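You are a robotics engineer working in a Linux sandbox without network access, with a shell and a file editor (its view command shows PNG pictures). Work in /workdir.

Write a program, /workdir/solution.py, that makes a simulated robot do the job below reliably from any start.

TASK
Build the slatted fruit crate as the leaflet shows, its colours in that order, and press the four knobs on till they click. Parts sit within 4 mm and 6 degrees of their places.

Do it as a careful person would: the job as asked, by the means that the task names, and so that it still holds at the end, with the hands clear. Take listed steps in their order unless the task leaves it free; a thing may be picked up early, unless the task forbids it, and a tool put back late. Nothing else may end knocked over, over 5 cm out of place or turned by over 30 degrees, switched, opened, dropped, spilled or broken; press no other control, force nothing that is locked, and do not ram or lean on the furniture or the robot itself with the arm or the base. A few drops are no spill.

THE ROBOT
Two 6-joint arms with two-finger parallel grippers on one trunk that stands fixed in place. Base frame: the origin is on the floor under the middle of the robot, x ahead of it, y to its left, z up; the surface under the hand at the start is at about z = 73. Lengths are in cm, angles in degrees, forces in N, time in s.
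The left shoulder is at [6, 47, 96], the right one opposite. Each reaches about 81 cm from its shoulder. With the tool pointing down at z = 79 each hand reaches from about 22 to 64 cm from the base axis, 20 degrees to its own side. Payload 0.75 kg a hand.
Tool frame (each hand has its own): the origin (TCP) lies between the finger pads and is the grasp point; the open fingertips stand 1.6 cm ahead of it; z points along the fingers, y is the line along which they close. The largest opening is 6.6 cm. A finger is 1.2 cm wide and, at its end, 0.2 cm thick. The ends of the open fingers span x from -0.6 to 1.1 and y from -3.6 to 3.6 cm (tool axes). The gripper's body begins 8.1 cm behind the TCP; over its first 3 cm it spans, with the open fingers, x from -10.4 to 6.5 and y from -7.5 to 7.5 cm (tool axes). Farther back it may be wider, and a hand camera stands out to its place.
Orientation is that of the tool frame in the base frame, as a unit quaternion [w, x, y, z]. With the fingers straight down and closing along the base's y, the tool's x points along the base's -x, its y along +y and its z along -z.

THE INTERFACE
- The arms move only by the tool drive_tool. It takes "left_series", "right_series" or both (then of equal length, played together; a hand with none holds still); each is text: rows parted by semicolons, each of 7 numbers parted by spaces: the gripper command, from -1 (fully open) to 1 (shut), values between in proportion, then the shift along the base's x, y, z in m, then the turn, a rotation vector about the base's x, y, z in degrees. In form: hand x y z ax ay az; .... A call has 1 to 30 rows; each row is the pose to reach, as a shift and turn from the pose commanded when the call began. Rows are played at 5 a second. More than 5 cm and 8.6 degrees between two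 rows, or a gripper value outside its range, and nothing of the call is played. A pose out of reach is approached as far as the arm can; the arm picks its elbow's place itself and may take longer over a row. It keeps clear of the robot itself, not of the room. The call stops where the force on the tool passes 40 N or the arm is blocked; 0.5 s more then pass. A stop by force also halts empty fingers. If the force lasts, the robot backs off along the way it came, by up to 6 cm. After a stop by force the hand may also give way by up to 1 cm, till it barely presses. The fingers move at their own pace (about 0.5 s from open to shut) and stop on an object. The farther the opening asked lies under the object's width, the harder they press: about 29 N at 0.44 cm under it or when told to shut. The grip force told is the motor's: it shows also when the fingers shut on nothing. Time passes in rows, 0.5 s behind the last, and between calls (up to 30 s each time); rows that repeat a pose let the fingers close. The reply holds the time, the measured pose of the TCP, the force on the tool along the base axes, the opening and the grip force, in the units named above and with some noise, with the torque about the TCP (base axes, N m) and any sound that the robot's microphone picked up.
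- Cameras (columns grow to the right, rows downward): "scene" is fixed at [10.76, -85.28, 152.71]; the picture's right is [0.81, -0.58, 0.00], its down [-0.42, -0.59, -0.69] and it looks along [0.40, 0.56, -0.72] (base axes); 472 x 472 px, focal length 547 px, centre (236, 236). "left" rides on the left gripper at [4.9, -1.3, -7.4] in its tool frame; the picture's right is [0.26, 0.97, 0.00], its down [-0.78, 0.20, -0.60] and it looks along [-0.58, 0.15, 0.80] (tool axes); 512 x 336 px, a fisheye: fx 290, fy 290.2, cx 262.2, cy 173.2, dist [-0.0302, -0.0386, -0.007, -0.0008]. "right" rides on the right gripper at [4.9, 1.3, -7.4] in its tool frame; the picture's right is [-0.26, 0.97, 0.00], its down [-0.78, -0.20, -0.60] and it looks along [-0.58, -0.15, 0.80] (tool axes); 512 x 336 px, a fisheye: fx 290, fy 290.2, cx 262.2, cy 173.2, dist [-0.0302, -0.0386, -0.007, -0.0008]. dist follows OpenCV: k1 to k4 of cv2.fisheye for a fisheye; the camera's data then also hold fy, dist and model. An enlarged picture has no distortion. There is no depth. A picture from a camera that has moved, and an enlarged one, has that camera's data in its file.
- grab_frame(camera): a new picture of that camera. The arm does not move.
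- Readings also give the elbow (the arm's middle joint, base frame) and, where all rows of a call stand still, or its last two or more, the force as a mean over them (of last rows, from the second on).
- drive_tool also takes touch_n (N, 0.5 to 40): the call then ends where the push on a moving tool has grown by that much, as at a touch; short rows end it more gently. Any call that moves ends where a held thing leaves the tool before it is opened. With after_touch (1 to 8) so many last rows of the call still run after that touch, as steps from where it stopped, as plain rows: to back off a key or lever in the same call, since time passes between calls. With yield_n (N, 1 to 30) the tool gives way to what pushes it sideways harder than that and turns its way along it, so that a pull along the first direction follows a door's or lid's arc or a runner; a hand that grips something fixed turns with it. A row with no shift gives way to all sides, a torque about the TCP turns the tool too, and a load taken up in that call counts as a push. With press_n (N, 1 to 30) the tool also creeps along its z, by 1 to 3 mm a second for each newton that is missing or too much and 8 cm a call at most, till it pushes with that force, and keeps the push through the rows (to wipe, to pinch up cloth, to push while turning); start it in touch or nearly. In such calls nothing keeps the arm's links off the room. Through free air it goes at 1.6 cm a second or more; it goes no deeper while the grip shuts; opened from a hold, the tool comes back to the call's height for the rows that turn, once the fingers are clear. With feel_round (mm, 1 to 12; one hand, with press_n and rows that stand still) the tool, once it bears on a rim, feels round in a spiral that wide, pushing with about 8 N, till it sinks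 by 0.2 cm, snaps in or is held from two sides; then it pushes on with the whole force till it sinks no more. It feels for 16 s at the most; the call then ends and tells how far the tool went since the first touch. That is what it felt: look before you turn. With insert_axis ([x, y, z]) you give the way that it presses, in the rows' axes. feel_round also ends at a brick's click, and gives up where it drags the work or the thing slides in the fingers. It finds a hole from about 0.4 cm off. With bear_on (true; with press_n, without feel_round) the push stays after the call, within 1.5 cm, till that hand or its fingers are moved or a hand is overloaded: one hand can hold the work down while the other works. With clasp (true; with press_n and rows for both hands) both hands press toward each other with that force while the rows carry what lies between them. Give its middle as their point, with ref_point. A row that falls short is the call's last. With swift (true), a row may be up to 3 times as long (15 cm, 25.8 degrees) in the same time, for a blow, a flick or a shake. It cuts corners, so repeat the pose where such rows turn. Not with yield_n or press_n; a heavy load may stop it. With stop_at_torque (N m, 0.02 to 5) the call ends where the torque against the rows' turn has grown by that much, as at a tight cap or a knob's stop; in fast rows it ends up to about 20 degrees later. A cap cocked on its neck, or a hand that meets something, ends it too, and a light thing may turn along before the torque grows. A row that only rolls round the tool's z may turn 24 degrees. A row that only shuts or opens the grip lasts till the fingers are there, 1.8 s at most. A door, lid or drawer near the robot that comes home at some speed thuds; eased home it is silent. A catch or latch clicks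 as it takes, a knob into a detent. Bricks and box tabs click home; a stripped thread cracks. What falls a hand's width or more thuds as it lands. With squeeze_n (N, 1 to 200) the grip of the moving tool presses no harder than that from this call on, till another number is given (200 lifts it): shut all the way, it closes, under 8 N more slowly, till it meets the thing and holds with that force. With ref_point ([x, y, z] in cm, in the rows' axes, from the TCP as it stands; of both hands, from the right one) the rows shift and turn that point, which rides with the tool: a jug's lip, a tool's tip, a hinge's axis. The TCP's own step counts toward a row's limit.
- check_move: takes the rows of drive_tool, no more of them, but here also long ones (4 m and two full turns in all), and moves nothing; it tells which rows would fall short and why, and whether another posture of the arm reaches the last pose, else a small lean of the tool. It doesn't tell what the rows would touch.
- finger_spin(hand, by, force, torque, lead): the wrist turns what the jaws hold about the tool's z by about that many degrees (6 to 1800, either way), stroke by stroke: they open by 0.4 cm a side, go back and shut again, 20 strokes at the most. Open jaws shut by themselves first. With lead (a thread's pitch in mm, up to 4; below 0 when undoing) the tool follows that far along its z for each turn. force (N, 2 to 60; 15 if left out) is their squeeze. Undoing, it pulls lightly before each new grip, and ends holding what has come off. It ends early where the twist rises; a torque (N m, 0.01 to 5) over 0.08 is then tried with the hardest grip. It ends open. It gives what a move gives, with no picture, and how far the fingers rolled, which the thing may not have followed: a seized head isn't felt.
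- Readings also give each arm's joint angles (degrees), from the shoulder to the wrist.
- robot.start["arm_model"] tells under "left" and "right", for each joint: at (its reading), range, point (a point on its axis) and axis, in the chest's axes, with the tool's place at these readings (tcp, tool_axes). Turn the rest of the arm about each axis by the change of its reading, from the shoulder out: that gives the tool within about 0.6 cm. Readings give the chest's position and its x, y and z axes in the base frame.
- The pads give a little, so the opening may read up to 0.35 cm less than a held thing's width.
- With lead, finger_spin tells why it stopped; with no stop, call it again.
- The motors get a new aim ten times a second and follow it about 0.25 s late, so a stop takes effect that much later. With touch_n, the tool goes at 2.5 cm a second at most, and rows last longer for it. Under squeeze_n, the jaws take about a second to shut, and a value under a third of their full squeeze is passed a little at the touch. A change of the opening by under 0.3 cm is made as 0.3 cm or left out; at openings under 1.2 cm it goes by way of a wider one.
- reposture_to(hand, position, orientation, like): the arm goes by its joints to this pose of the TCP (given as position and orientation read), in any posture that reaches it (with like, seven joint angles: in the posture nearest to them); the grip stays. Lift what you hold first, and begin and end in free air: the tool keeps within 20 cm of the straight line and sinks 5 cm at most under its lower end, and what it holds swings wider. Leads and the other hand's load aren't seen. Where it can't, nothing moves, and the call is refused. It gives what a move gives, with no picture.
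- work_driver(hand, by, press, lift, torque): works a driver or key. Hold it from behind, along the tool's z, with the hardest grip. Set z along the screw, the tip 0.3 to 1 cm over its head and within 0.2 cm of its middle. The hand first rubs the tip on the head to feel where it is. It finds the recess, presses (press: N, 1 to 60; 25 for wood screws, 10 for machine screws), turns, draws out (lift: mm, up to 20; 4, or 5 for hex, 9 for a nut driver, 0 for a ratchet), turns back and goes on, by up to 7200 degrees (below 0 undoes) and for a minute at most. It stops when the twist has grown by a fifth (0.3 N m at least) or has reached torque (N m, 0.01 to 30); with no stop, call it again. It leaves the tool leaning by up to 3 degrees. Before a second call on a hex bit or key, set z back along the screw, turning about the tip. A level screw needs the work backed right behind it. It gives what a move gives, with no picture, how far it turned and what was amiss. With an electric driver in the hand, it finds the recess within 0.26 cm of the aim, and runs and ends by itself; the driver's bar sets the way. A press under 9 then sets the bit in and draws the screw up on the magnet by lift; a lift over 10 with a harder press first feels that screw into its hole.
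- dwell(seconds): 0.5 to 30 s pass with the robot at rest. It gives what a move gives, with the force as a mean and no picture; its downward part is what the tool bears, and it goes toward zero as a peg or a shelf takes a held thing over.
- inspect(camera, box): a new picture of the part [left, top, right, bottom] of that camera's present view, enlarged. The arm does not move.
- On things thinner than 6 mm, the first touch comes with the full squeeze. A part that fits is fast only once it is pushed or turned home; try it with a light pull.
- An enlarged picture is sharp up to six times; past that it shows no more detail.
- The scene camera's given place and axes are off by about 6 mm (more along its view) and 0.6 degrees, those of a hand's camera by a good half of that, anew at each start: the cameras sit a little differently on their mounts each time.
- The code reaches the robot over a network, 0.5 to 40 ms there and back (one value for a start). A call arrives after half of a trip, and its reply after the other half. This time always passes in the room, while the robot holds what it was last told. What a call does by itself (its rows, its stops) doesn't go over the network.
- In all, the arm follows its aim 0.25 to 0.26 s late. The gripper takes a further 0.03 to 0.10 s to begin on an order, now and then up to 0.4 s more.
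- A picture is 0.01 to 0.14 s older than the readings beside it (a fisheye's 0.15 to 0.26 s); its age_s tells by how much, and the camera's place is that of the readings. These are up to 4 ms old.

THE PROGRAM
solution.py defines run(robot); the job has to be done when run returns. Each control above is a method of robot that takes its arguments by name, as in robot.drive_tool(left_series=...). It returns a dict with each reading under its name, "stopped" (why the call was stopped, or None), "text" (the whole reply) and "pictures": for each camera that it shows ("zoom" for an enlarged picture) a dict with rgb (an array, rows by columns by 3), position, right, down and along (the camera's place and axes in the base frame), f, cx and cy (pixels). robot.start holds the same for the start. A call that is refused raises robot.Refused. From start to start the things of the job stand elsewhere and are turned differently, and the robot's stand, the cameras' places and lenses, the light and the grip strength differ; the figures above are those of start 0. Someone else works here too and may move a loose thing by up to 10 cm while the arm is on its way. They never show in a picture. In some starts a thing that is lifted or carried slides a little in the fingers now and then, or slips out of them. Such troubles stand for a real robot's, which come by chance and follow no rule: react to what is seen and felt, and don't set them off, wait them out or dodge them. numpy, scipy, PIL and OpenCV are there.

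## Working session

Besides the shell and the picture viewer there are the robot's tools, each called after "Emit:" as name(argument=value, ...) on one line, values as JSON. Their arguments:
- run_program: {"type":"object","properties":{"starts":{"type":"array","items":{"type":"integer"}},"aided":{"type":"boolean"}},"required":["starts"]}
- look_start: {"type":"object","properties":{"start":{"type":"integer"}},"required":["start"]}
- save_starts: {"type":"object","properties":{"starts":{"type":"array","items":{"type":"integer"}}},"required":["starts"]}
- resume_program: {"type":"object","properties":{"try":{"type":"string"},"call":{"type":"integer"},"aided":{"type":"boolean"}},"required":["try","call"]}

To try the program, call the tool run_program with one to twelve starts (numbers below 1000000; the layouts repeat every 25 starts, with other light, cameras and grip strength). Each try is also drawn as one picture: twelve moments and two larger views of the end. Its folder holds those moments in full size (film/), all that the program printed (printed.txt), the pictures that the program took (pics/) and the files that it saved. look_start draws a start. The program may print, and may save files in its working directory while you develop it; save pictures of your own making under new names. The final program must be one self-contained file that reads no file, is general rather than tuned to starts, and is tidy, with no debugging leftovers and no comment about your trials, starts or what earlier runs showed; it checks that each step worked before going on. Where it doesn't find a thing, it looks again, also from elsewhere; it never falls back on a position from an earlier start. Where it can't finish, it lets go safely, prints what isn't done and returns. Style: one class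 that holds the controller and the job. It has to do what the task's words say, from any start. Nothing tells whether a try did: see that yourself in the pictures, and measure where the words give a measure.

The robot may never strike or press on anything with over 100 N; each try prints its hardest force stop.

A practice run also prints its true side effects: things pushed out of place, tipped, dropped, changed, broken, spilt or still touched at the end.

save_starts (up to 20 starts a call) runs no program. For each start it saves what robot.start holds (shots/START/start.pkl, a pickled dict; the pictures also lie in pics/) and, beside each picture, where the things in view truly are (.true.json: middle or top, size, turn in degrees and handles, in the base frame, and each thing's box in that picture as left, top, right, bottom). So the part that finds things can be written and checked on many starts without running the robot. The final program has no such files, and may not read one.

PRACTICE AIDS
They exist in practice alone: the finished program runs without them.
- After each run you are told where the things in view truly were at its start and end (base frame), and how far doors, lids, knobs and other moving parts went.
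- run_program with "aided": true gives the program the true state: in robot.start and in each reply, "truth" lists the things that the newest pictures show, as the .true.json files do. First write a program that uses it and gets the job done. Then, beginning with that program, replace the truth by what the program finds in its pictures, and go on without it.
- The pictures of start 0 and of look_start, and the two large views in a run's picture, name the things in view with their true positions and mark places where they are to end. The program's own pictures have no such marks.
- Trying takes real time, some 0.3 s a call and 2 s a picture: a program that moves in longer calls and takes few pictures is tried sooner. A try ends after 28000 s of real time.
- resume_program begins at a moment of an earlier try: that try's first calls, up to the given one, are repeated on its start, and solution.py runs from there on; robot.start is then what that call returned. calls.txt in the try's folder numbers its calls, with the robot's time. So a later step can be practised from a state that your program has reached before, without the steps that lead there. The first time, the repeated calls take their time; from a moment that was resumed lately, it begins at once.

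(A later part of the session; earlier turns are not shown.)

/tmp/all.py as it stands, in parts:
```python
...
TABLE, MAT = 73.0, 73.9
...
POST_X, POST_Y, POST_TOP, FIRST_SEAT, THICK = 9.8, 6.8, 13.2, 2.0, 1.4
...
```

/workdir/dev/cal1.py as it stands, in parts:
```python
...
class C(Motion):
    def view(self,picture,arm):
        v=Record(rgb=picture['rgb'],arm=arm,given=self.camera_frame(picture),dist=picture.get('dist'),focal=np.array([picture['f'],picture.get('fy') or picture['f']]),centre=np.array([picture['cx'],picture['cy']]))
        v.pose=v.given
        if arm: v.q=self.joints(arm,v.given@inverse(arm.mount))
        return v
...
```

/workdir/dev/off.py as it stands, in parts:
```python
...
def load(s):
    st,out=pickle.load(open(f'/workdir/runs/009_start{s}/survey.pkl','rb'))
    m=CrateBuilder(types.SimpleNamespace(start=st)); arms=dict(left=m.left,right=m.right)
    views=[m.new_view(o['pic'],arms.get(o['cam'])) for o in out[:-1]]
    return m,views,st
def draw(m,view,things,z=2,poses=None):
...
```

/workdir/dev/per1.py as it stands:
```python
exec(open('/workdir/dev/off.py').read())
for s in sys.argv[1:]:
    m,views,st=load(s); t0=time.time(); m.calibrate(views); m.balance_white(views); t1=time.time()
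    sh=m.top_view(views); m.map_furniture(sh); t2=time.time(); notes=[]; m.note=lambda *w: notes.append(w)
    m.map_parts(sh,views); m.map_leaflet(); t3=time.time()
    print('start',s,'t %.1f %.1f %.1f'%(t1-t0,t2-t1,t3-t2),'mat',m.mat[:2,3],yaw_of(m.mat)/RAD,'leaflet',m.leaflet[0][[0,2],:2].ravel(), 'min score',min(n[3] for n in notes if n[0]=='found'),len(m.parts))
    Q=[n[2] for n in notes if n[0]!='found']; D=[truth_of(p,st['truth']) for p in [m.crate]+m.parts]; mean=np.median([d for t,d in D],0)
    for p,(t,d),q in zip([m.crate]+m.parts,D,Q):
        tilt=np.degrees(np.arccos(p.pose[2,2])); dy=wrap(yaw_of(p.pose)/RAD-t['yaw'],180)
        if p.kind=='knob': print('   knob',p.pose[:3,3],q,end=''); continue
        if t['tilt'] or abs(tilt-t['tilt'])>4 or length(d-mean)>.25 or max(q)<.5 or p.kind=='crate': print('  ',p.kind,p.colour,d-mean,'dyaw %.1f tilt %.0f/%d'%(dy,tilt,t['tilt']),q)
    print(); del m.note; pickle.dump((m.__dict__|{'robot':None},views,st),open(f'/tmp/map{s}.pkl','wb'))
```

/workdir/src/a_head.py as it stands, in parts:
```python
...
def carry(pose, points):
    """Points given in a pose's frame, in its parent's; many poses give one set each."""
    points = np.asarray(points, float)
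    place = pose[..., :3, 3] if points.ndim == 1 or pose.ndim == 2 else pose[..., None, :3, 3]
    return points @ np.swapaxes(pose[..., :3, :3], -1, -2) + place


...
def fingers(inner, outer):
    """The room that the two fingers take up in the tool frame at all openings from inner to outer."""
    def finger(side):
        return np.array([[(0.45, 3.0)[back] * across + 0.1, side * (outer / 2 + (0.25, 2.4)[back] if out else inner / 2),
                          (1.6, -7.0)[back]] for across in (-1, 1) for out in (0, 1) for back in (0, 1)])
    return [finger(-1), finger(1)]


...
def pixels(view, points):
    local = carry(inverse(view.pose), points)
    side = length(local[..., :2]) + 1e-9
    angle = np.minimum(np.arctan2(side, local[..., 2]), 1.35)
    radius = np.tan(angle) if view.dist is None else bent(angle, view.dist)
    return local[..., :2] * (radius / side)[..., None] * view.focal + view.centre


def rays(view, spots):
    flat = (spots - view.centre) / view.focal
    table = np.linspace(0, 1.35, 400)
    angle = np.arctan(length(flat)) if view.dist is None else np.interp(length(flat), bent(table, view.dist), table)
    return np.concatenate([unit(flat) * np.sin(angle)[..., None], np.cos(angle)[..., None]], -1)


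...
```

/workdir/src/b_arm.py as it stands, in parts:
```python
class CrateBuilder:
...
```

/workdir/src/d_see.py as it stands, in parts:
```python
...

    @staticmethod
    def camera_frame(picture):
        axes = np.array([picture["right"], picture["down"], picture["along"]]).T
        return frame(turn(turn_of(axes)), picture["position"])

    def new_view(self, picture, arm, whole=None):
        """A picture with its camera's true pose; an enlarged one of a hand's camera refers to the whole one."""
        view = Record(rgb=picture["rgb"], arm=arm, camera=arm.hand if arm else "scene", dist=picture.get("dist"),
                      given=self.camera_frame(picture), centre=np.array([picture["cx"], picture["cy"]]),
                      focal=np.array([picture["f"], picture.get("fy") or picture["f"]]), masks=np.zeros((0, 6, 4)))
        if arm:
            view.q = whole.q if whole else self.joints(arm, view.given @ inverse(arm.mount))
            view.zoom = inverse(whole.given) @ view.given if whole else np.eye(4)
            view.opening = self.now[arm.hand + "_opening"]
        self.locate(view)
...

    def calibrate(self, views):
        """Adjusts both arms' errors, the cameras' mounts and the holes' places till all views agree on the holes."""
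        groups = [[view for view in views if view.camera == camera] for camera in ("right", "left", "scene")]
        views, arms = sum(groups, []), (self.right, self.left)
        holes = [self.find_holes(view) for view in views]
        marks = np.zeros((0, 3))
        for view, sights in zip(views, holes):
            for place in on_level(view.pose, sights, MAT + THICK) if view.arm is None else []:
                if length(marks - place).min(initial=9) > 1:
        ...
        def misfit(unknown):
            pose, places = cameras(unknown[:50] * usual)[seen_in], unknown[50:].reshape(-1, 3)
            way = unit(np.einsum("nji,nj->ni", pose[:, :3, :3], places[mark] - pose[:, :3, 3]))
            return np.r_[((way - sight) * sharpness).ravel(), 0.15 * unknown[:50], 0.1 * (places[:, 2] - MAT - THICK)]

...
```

```bash
cd /workdir; python - <<'EOF'
import re
s=open('src/d_see.py').read()
s=s.replace("""            return np.r_[((way - sight) * sharpness).ravel(), 0.15 * unknown[:50], 0.1 * (places[:, 2] - MAT - THICK)]""","""            level = (places[:, 2] - np.median(places[:, 2])) * (3 if stage > 1 else 0.1)
            return np.r_[((way - sight) * sharpness).ravel(), 0.15 * unknown[:50], level]""")
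open('src/d_see.py','w').write(s)
EOF
python dev/per1.py 0 2 3 5 6 8 9 11 | cut -c1-150; cat > dev/show.py <<'EOF'
exec(open('/workdir/dev/off.py').read())
d,views,st=pickle.load(open(f'/tmp/map{sys.argv[1]}.pkl','rb')); m=CrateBuilder.__new__(CrateBuilder); m.__dict__=d
ims=[draw(m,views[int(i)],m.parts+[m.crate]) for i in sys.argv[2:]]
for im,i in zip(ims,sys.argv[2:]):
    v=views[int(i)]
    if v.arm:
        for f in fingers(v.opening,v.opening):
            for a in range(8):
                for b in (1,2,4):
                    if not a&b: cv2.polylines(im,[np.int32(pixels(v,carry(v.tool,np.linspace(f[a],f[a|b],30)))*2)],False,(255,0,255))
cv2.imwrite('/tmp/m.png',np.vstack([np.hstack(ims[i:i+2]) for i in range(0,len(ims),2)])[...,::-1])
EOF
python dev/show.py 3 15 16 11 24
```

```text
start 0 t 3.2 2.2 11.0 mat [ 47. -17.] -1.5 leaflet [ 74.63 -36.72  67.91   8.07] min score 0.6178101 18
   crate wood [-0.03  0.04  0.06] dyaw 0.8 tilt 0/0 [0.76]
   long blue [-0.33  0.11  0.02] dyaw 0.4 tilt 1/0 [0.76, 0.52, 0.74, 0.48]
   long yellow [-0.34  0.    0.  ] dyaw 0.4 tilt 0/0 [0.72, 0.6, 0.72, 0.52]
   long pink [-0.33  0.06  0.02] dyaw 0.4 tilt 0/0 [0.76, 0.38, 0.76, 0.48]
   handle teal [ 0.28 -0.13  0.  ] dyaw 0.1 tilt 1/0 [0.66, 0.27, 0.1]
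   long blue [-0.25  0.26 -0.  ] dyaw 0.4 tilt 1/0 [0.73, 0.65, 0.73, 0.6]
   short wood [ 0.08 -0.25  0.  ] dyaw 0.4 tilt 1/0 [0.74, 0.74, 0.74, 0.46]
   long yellow [-0.29  0.16 -0.01] dyaw 0.4 tilt 0/0 [0.82, 0.53, 0.82, 0.48]
   long pink [-0.26  0.2  -0.02] dyaw 0.3 tilt 1/0 [0.71, 0.65, 0.71, 0.56]
   handle teal [ 0.23 -0.23 -0.03] dyaw 0.7 tilt 1/0 [0.7, 0.12, 0.11]
   knob [ 25.59 -11.43  74.06] [0.78]   knob [ 29.42 -39.97  74.82] [0.83]   knob [45.14 -9.89 74.93] [0.89]   knob [30.89 -4.16 75.05] [0.91]
start 2 t 3.2 2.3 11.1 mat [ 42.33 -14.67] 0.0 leaflet [ 64.12 -33.03  71.03  10.91] min score 0.63948596 18
   crate wood [0.09 0.05 0.04] dyaw 0.2 tilt 0/0 [0.7]
   knob [ 29.6  -26.48  74.67] [0.91]   knob [ 46.05 -33.9   75.01] [0.83]   knob [25.31 -2.65 75.06] [1.0]   knob [ 36.14 -25.07  75.1 ] [0.81]
start 3 t 2.7 2.2 10.1 mat [ 46.   -15.33] -1.0 leaflet [ 69.36 -29.89  70.69  13.97] min score 0.4749157 18
   crate wood [-0.02  0.01  0.06] dyaw -0.3 tilt 0/0 [0.7]
   short wood [ 0.1  -0.06  0.03] dyaw -0.6 tilt 28/29 [0.68, 0.68, 0.5, 0.3]
   short wood [-0.08 -0.18  0.04] dyaw -0.4 tilt 22/21 [0.55, 0.56, 0.38, 0.32]
   short wood [-7.38 -7.72  0.83] dyaw -2.0 tilt 75/29 [0.7, 0.7, 0.2, 0.8]
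   knob [29.73 -3.93 74.98] [0.66]   knob [ 29.11 -24.4   74.91] [0.66]   knob [31.98 -8.56 74.76] [0.65]   knob [ 31.6  -40.65  75.01] [0.97]
start 5 t 2.5 2.1 11.0 mat [ 51.33 -10.67] -0.5 leaflet [ 72.27 -33.89  80.63  20.44] min score 0.70691496 18
   crate wood [ 0.11 -0.04  0.02] dyaw -0.6 tilt 0/0 [0.63]
   long blue [0.18 0.3  0.  ] dyaw -0.5 tilt 1/0 [0.73, 0.74, 0.63, 0.55]
   long yellow [ 0.11  0.38 -0.04] dyaw -0.3 tilt 1/0 [0.73, 0.67, 0.64, 0.57]
   long pink [0.17 0.34 0.01] dyaw -0.4 tilt 1/0 [0.72, 0.72, 0.72, 0.5]
   handle teal [-0.11 -0.21 -0.02] dyaw -1.0 tilt 9/10 [0.65, 0.15, 0.17]
   short wood [-0.28 -0.07 -0.02] dyaw -0.5 tilt 1/0 [0.84, 0.84, 0.84, 0.48]
   long blue [ 0.34  0.18 -0.09] dyaw -0.4 tilt 2/0 [0.59, 0.59, 0.57, 0.5]
   long yellow [ 0.29  0.27 -0.03] dyaw -0.5 tilt 3/0 [0.73, 0.72, 0.73, 0.63]
   long pink [ 0.28  0.23 -0.03] dyaw -0.5 tilt 0/0 [0.63, 0.57, 0.62, 0.53]
   handle teal [-0.36 -0.01 -0.01] dyaw -0.9 tilt 98/97 [0.3, 0.35, 0.54]
   knob [31.72 21.96 74.39] [0.85]   knob [ 31.03 -10.88  74.2 ] [0.84]   knob [43.84 -6.2  75.14] [0.96]   knob [ 39.09 -23.79  74.93] [0.94]
start 6 t 2.5 2.2 10.7 mat [42.   -8.67] 0.5 leaflet [ 66.03 -38.07  64.48  15.78] min score 0.65892494 18
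   crate wood [0.01 0.05 0.09] dyaw -0.0 tilt 0/0 [0.75]
   handle teal [ 0.05 -0.03  0.02] dyaw 0.1 tilt 9/10 [0.65, 0.09, 0.19]
   knob [31.34 -9.95 74.99] [0.82]   knob [31.38  2.58 74.86] [0.97]   knob [ 22.67 -14.33  74.1 ] [0.0]   knob [42.93  3.27 74.86] [0.94]
start 8 t 2.9 2.1 10.6 mat [52.67 -7.  ] -1.0 leaflet [ 75.69 -25.01  74.74  19.55] min score 0.6915346 18
   crate wood [-0.05  0.12  0.13] dyaw 0.6 tilt 0/0 [0.77]
   long blue [-0.22  0.13 -0.05] dyaw -0.1 tilt 0/0 [0.72, 0.72, 0.72, 0.54]
   knob [ 35.56 -18.15  75.08] [0.97]   knob [ 43.06 -17.07  75.11] [0.97]   knob [35.26 14.99 75.12] [0.93]   knob [42.52  3.6  74.98] [0.98]
start 9 t 2.8 2.1 9.8 mat [ 47.33 -14.  ] 0.0 leaflet [ 69.42 -35.02  76.97  12.66] min score 0.6919817 18
   crate wood [ 3.06 -3.07  0.  ] dyaw 89.4 tilt 0/0 [0.18]
   long yellow [0.3  0.05 0.05] dyaw -0.8 tilt 2/0 [0.78, 0.78, 0.78, 0.56]
   short wood [-0.31 -0.2   0.03] dyaw -0.1 tilt 0/0 [0.72, 0.72, 0.73, 0.43]
   handle teal [-0.04 -0.32 -0.05] dyaw -0.8 tilt 0/0 [0.64, 0.11, 0.08]
   long blue [ 0.38  0.06 -0.07] dyaw -0.5 tilt 0/0 [0.67, 0.65, 0.67, 0.56]
   short wood [-10.89  11.29  -0.17] dyaw -88.9 tilt 27/0 [0.29, 0.21, 0.29, 0.2]
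   long yellow [0.24 0.09 0.2 ] dyaw -0.6 tilt 12/0 [0.69, 0.69, 0.72, 0.54]
   short wood [-10.96   7.76   0.15] dyaw -88.7 tilt 60/0 [0.09, 0.1, 0.07, 0.12]
   handle teal [ 0.   -0.34 -0.15] dyaw -0.8 tilt 1/0 [0.57, 0.16, 0.16]
   knob [ 39.86 -15.64  74.87] [0.73]   knob [ 53.25 -34.25  75.04] [0.87]   knob [30.25 -3.6  75.02] [0.38]   knob [ 32.27 -12.26  74.84] [0.85]
start 11 t 2.2 1.9 10.7 mat [ 47.33 -14.33] -0.5 leaflet [ 71.03 -33.57  70.47  12.82] min score 0.69951564 18
   crate wood [0.1  0.   0.06] dyaw 0.3 tilt 0/0 [0.69]
   handle teal [-2.72  1.36  0.37] dyaw 0.4 tilt 84/97 [0.36, 0.22, 0.39]
   short wood [-0.18 -0.3   0.  ] dyaw -0.0 tilt 1/0 [0.72, 0.72, 0.72, 0.43]
   handle teal [ 0.   -0.31 -0.02] dyaw -0.6 tilt 6/5 [0.62, 0.11, 0.15]
   knob [ 31.05 -25.84  75.12] [0.87]   knob [ 34.3  -19.64  74.79] [0.87]   knob [ 29.95 -21.34  75.  ] [0.82]   knob [30.9  -5.92 75.05] [0.78]
```

View /tmp/m.png

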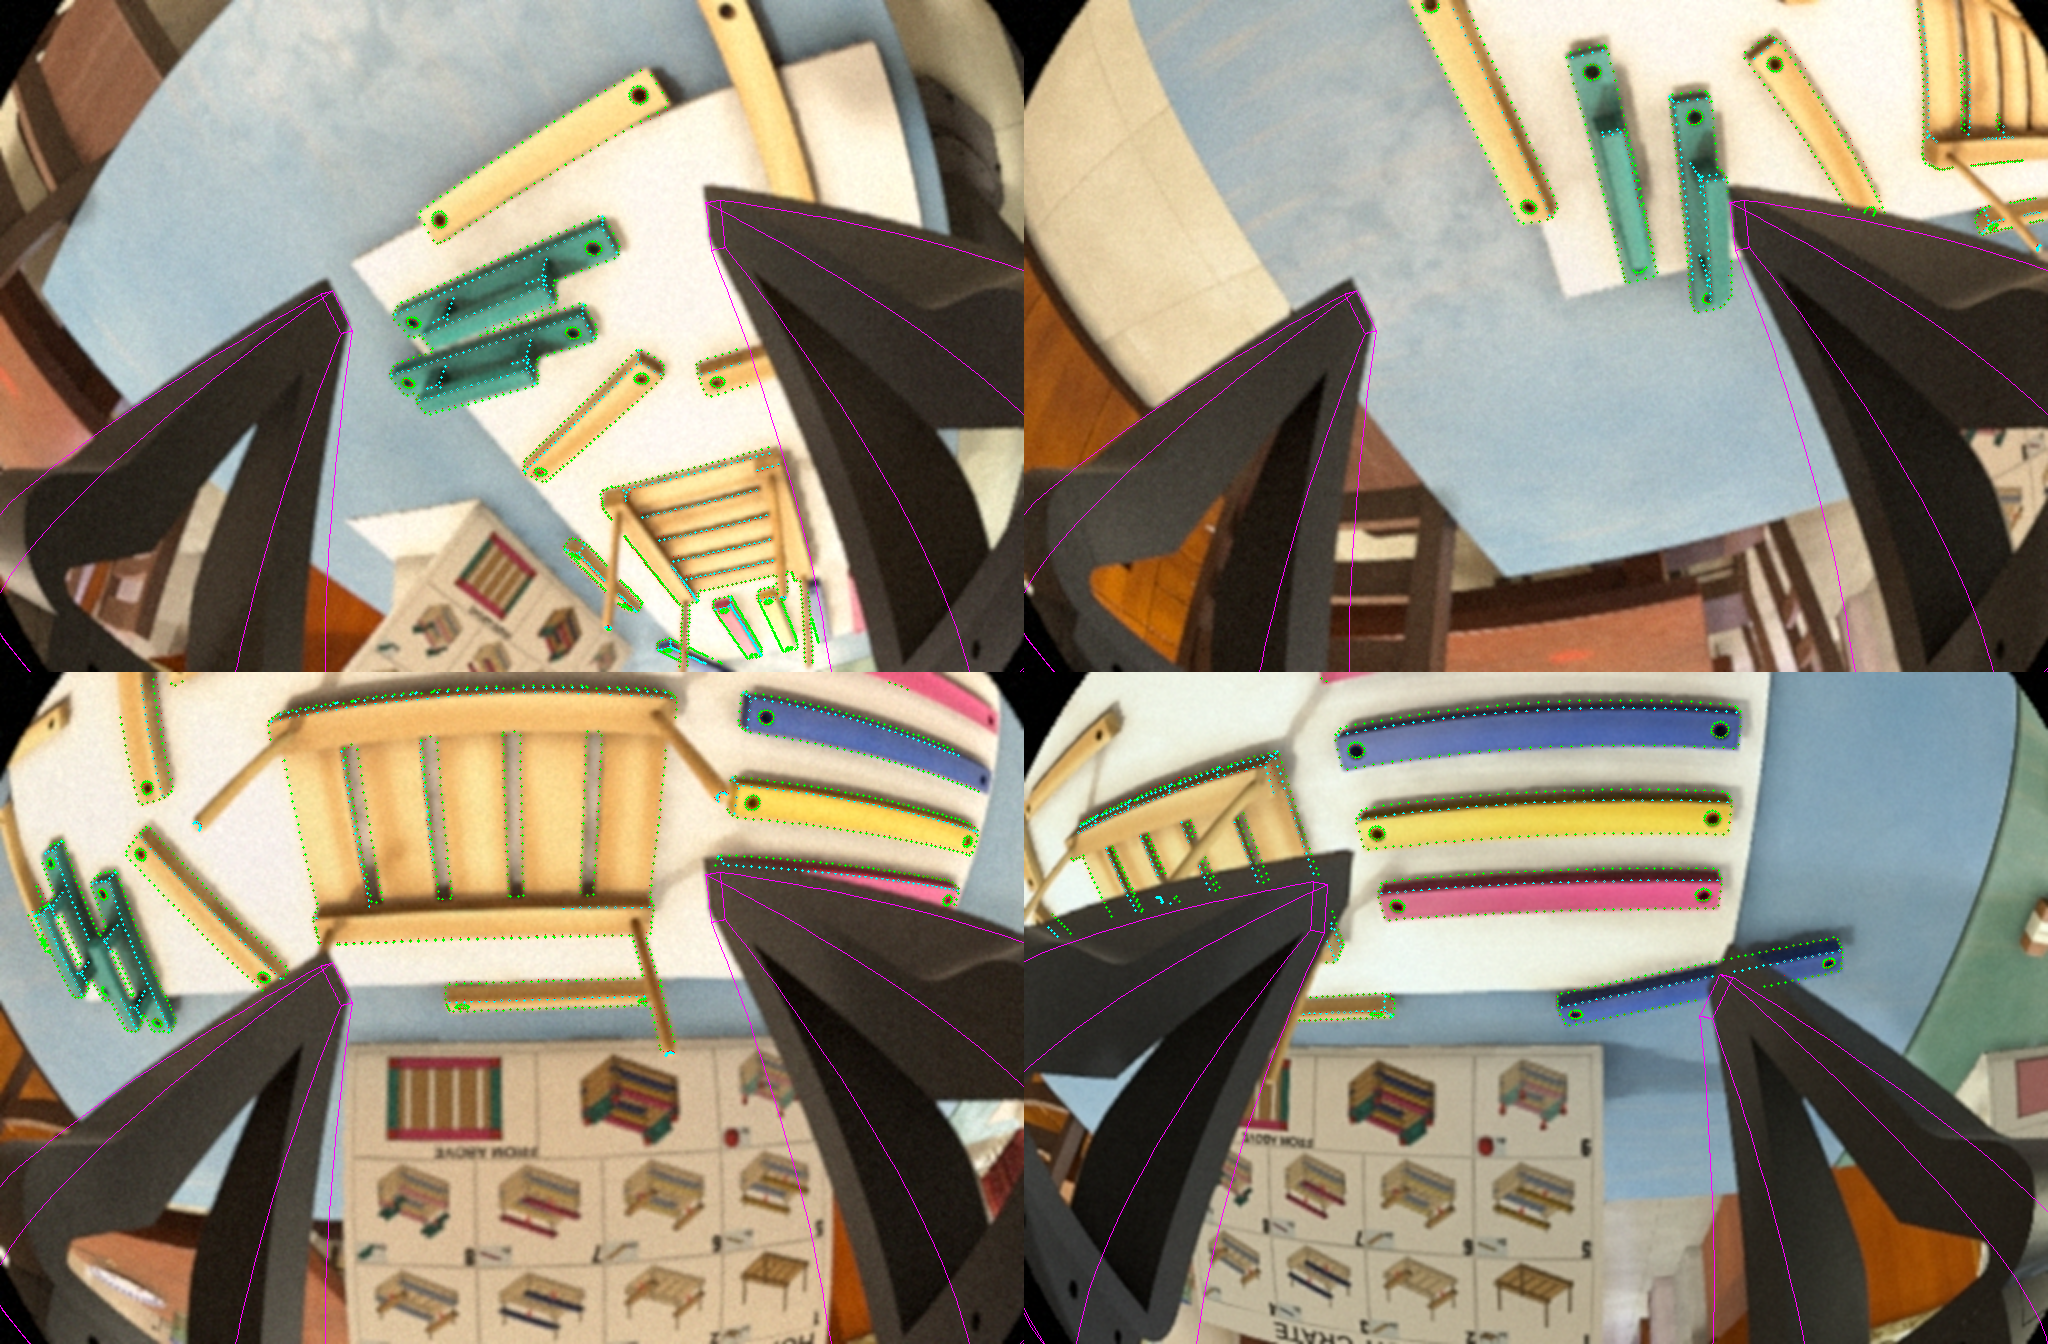

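```bash
cd /workdir; cat > dev/fin.py <<'EOF'
exec(open('/workdir/dev/off.py').read())
rows=[]
for s in (0,3,6,9):
    d,views,st=pickle.load(open(f'/tmp/map{s}.pkl','rb')); row=[]
    for cam in ('right','left'):
        V=[v for v in views if v.camera==cam]
        mx=np.max([v.rgb.max(2) for v in V],0)
        row.append(cv2.resize(mx[50:200,110:410],None,fx=3,fy=3,interpolation=cv2.INTER_CUBIC))
    rows.append(np.hstack(row))
cv2.imwrite('/tmp/m.png',np.vstack(rows[:3]))
EOF
python dev/fin.py
```

```text
(no output)
```

View /tmp/m.png

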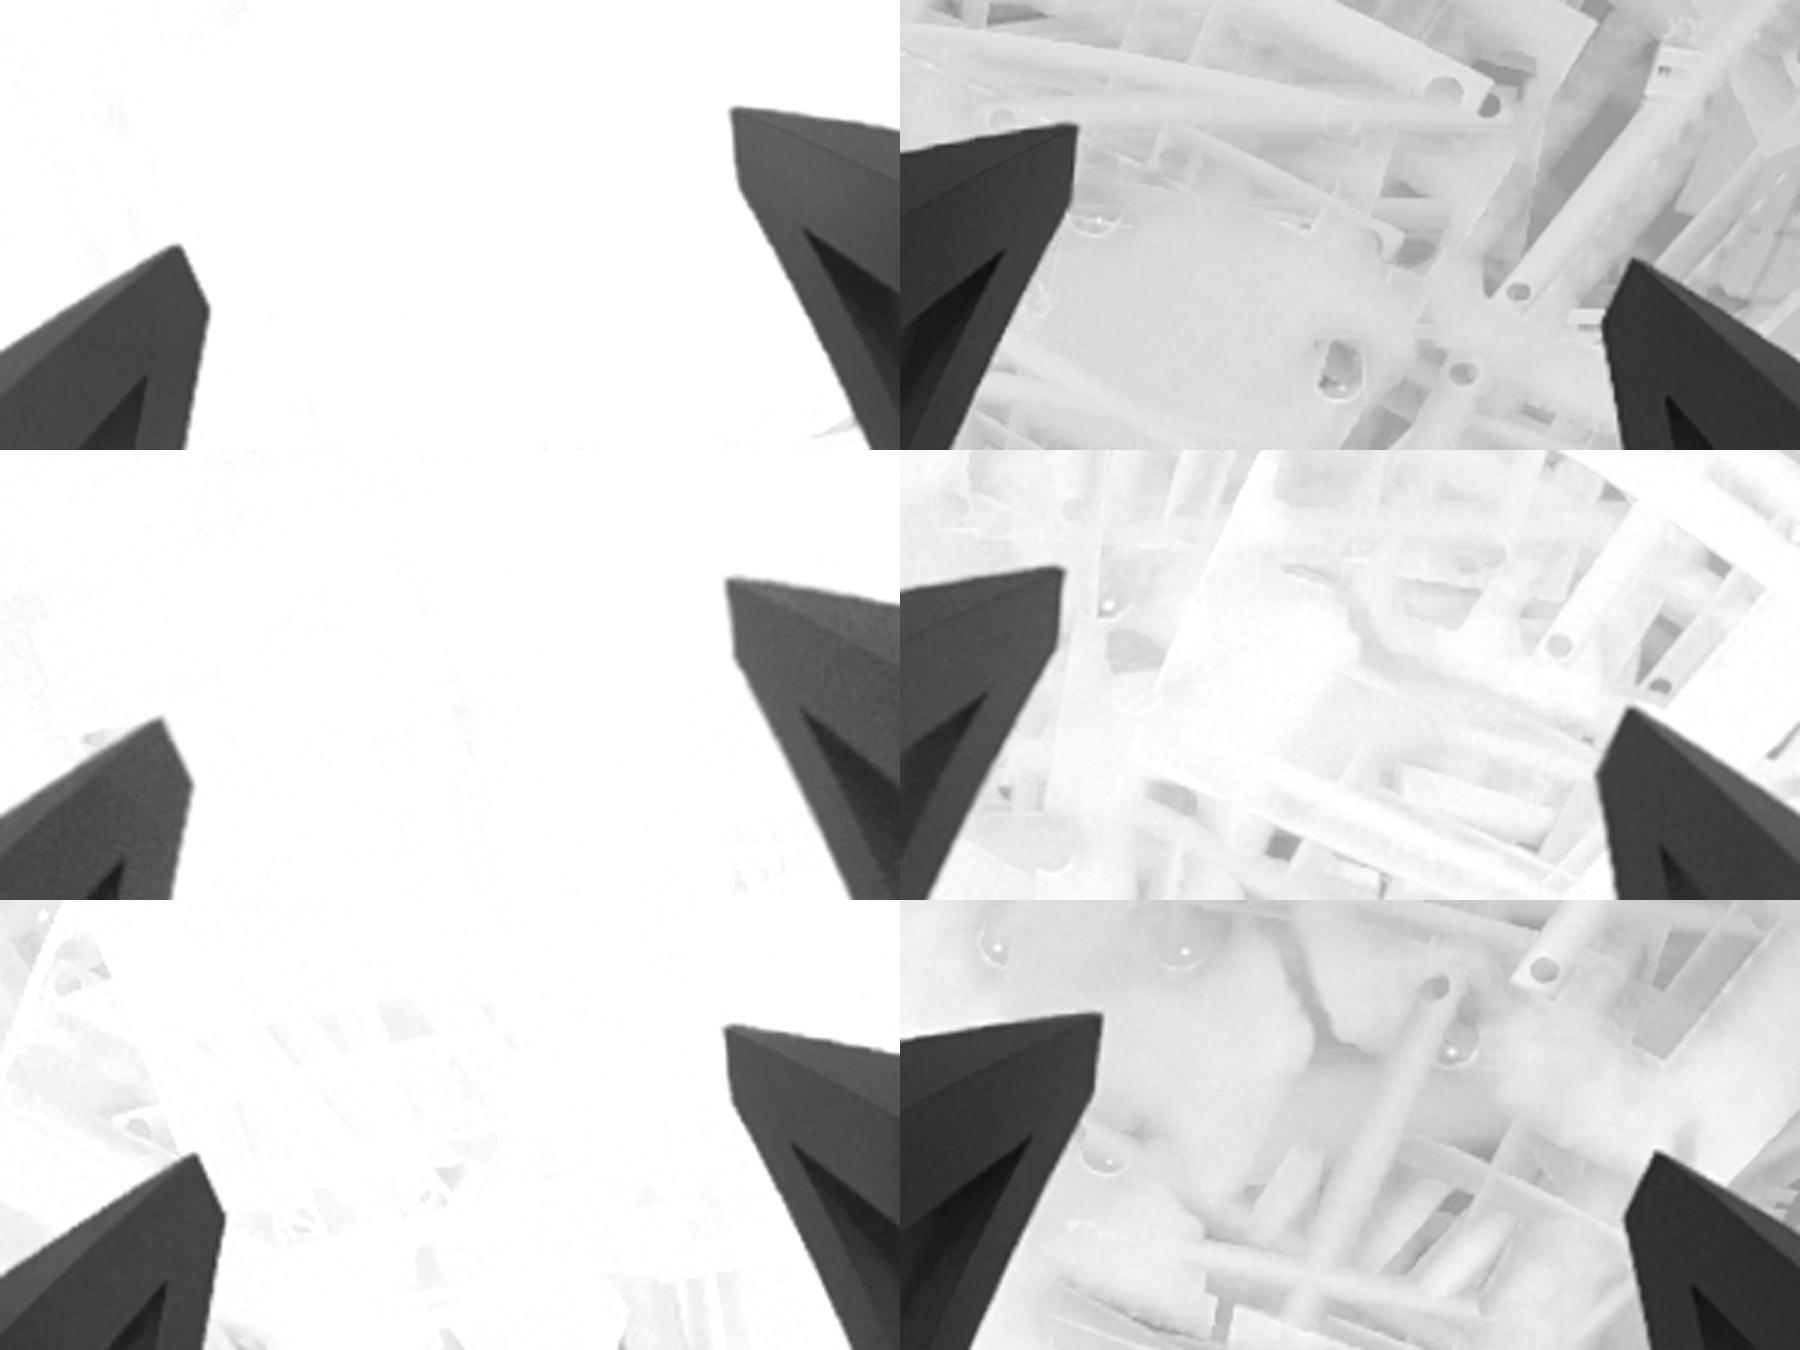

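```bash
cd /workdir; python - <<'EOF'
s=open('src/d_see.py').read()
s=s.replace('''    def calibrate(self, views):''','''    @staticmethod
    def find_fingertips(views):
        """The sight lines to the upper corners of the open fingers, which are all that stays dark in every view."""
        brightest = np.max([view.rgb.max(2) for view in views], 0).astype(np.float32)
        dark = cv2.resize(brightest, None, fx=4, fy=4, interpolation=cv2.INTER_CUBIC) < 135
        _, label = cv2.connectedComponents(np.uint8(dark))
        corners = []
        for side in (-1, 1):
            u, v = np.int32(4 * pixels(views[0], carry(views[0].tool, [0.6, side * 3.5, 0.5])))
            spots = np.argwhere(label == label[v, u])[:, ::-1]
            corners.append((spots[(spots @ [-0.6 * side, -0.8]).argmax()] - 1.5) / 4)
        return rays(views[0], np.array(corners))

    def calibrate(self, views):''')
open('src/d_see.py','w').write(s)
EOF
cat > dev/fin.py <<'EOF'
exec(open('/workdir/dev/off.py').read())
A={'right':[],'left':[]}
for s in (0,2,3,5,6,8,9,11):
    m,views,st=load(s)
    for arm in (m.right,m.left):
        r=m.find_fingertips([v for v in views if v.arm is arm])@arm.mount[:3,:3].T
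        p=arm.mount[:3,3]+r*((1.6-arm.mount[2,3])/r[:,2:]); A[arm.hand].append(np.r_[p[:,:2].ravel(),p[1,1]-p[0,1]])
for h in A: print(np.array(A[h]),np.mean(A[h],0))
EOF
python dev/fin.py
```

```text
[[ 1.09 -3.15  1.16  3.55  6.69]
 [ 1.31 -3.77  1.29  2.93  6.71]
 [ 0.83 -3.68  0.88  3.32  6.99]
 [ 1.25 -3.46  1.27  3.05  6.51]
 [ 0.84 -3.1   0.87  3.3   6.41]
 [ 0.95 -3.34  0.91  3.41  6.75]
 [ 0.51 -3.15  0.56  3.15  6.3 ]
 [ 0.81 -3.18  0.82  3.41  6.59]] [ 0.95 -3.36  0.97  3.26  6.62]
[[ 0.89 -3.55  0.9   3.17  6.72]
 [ 0.91 -3.09  0.93  3.21  6.3 ]
 [ 1.03 -3.61  0.95  3.22  6.83]
 [ 1.09 -3.17  1.09  3.72  6.89]
 [ 1.18 -3.25  1.16  3.46  6.71]
 [ 0.8  -3.33  0.73  3.35  6.67]
 [ 0.97 -3.45  0.9   3.52  6.97]
 [ 1.15 -3.43  1.14  2.95  6.39]] [ 1.   -3.36  0.97  3.33  6.68]
```

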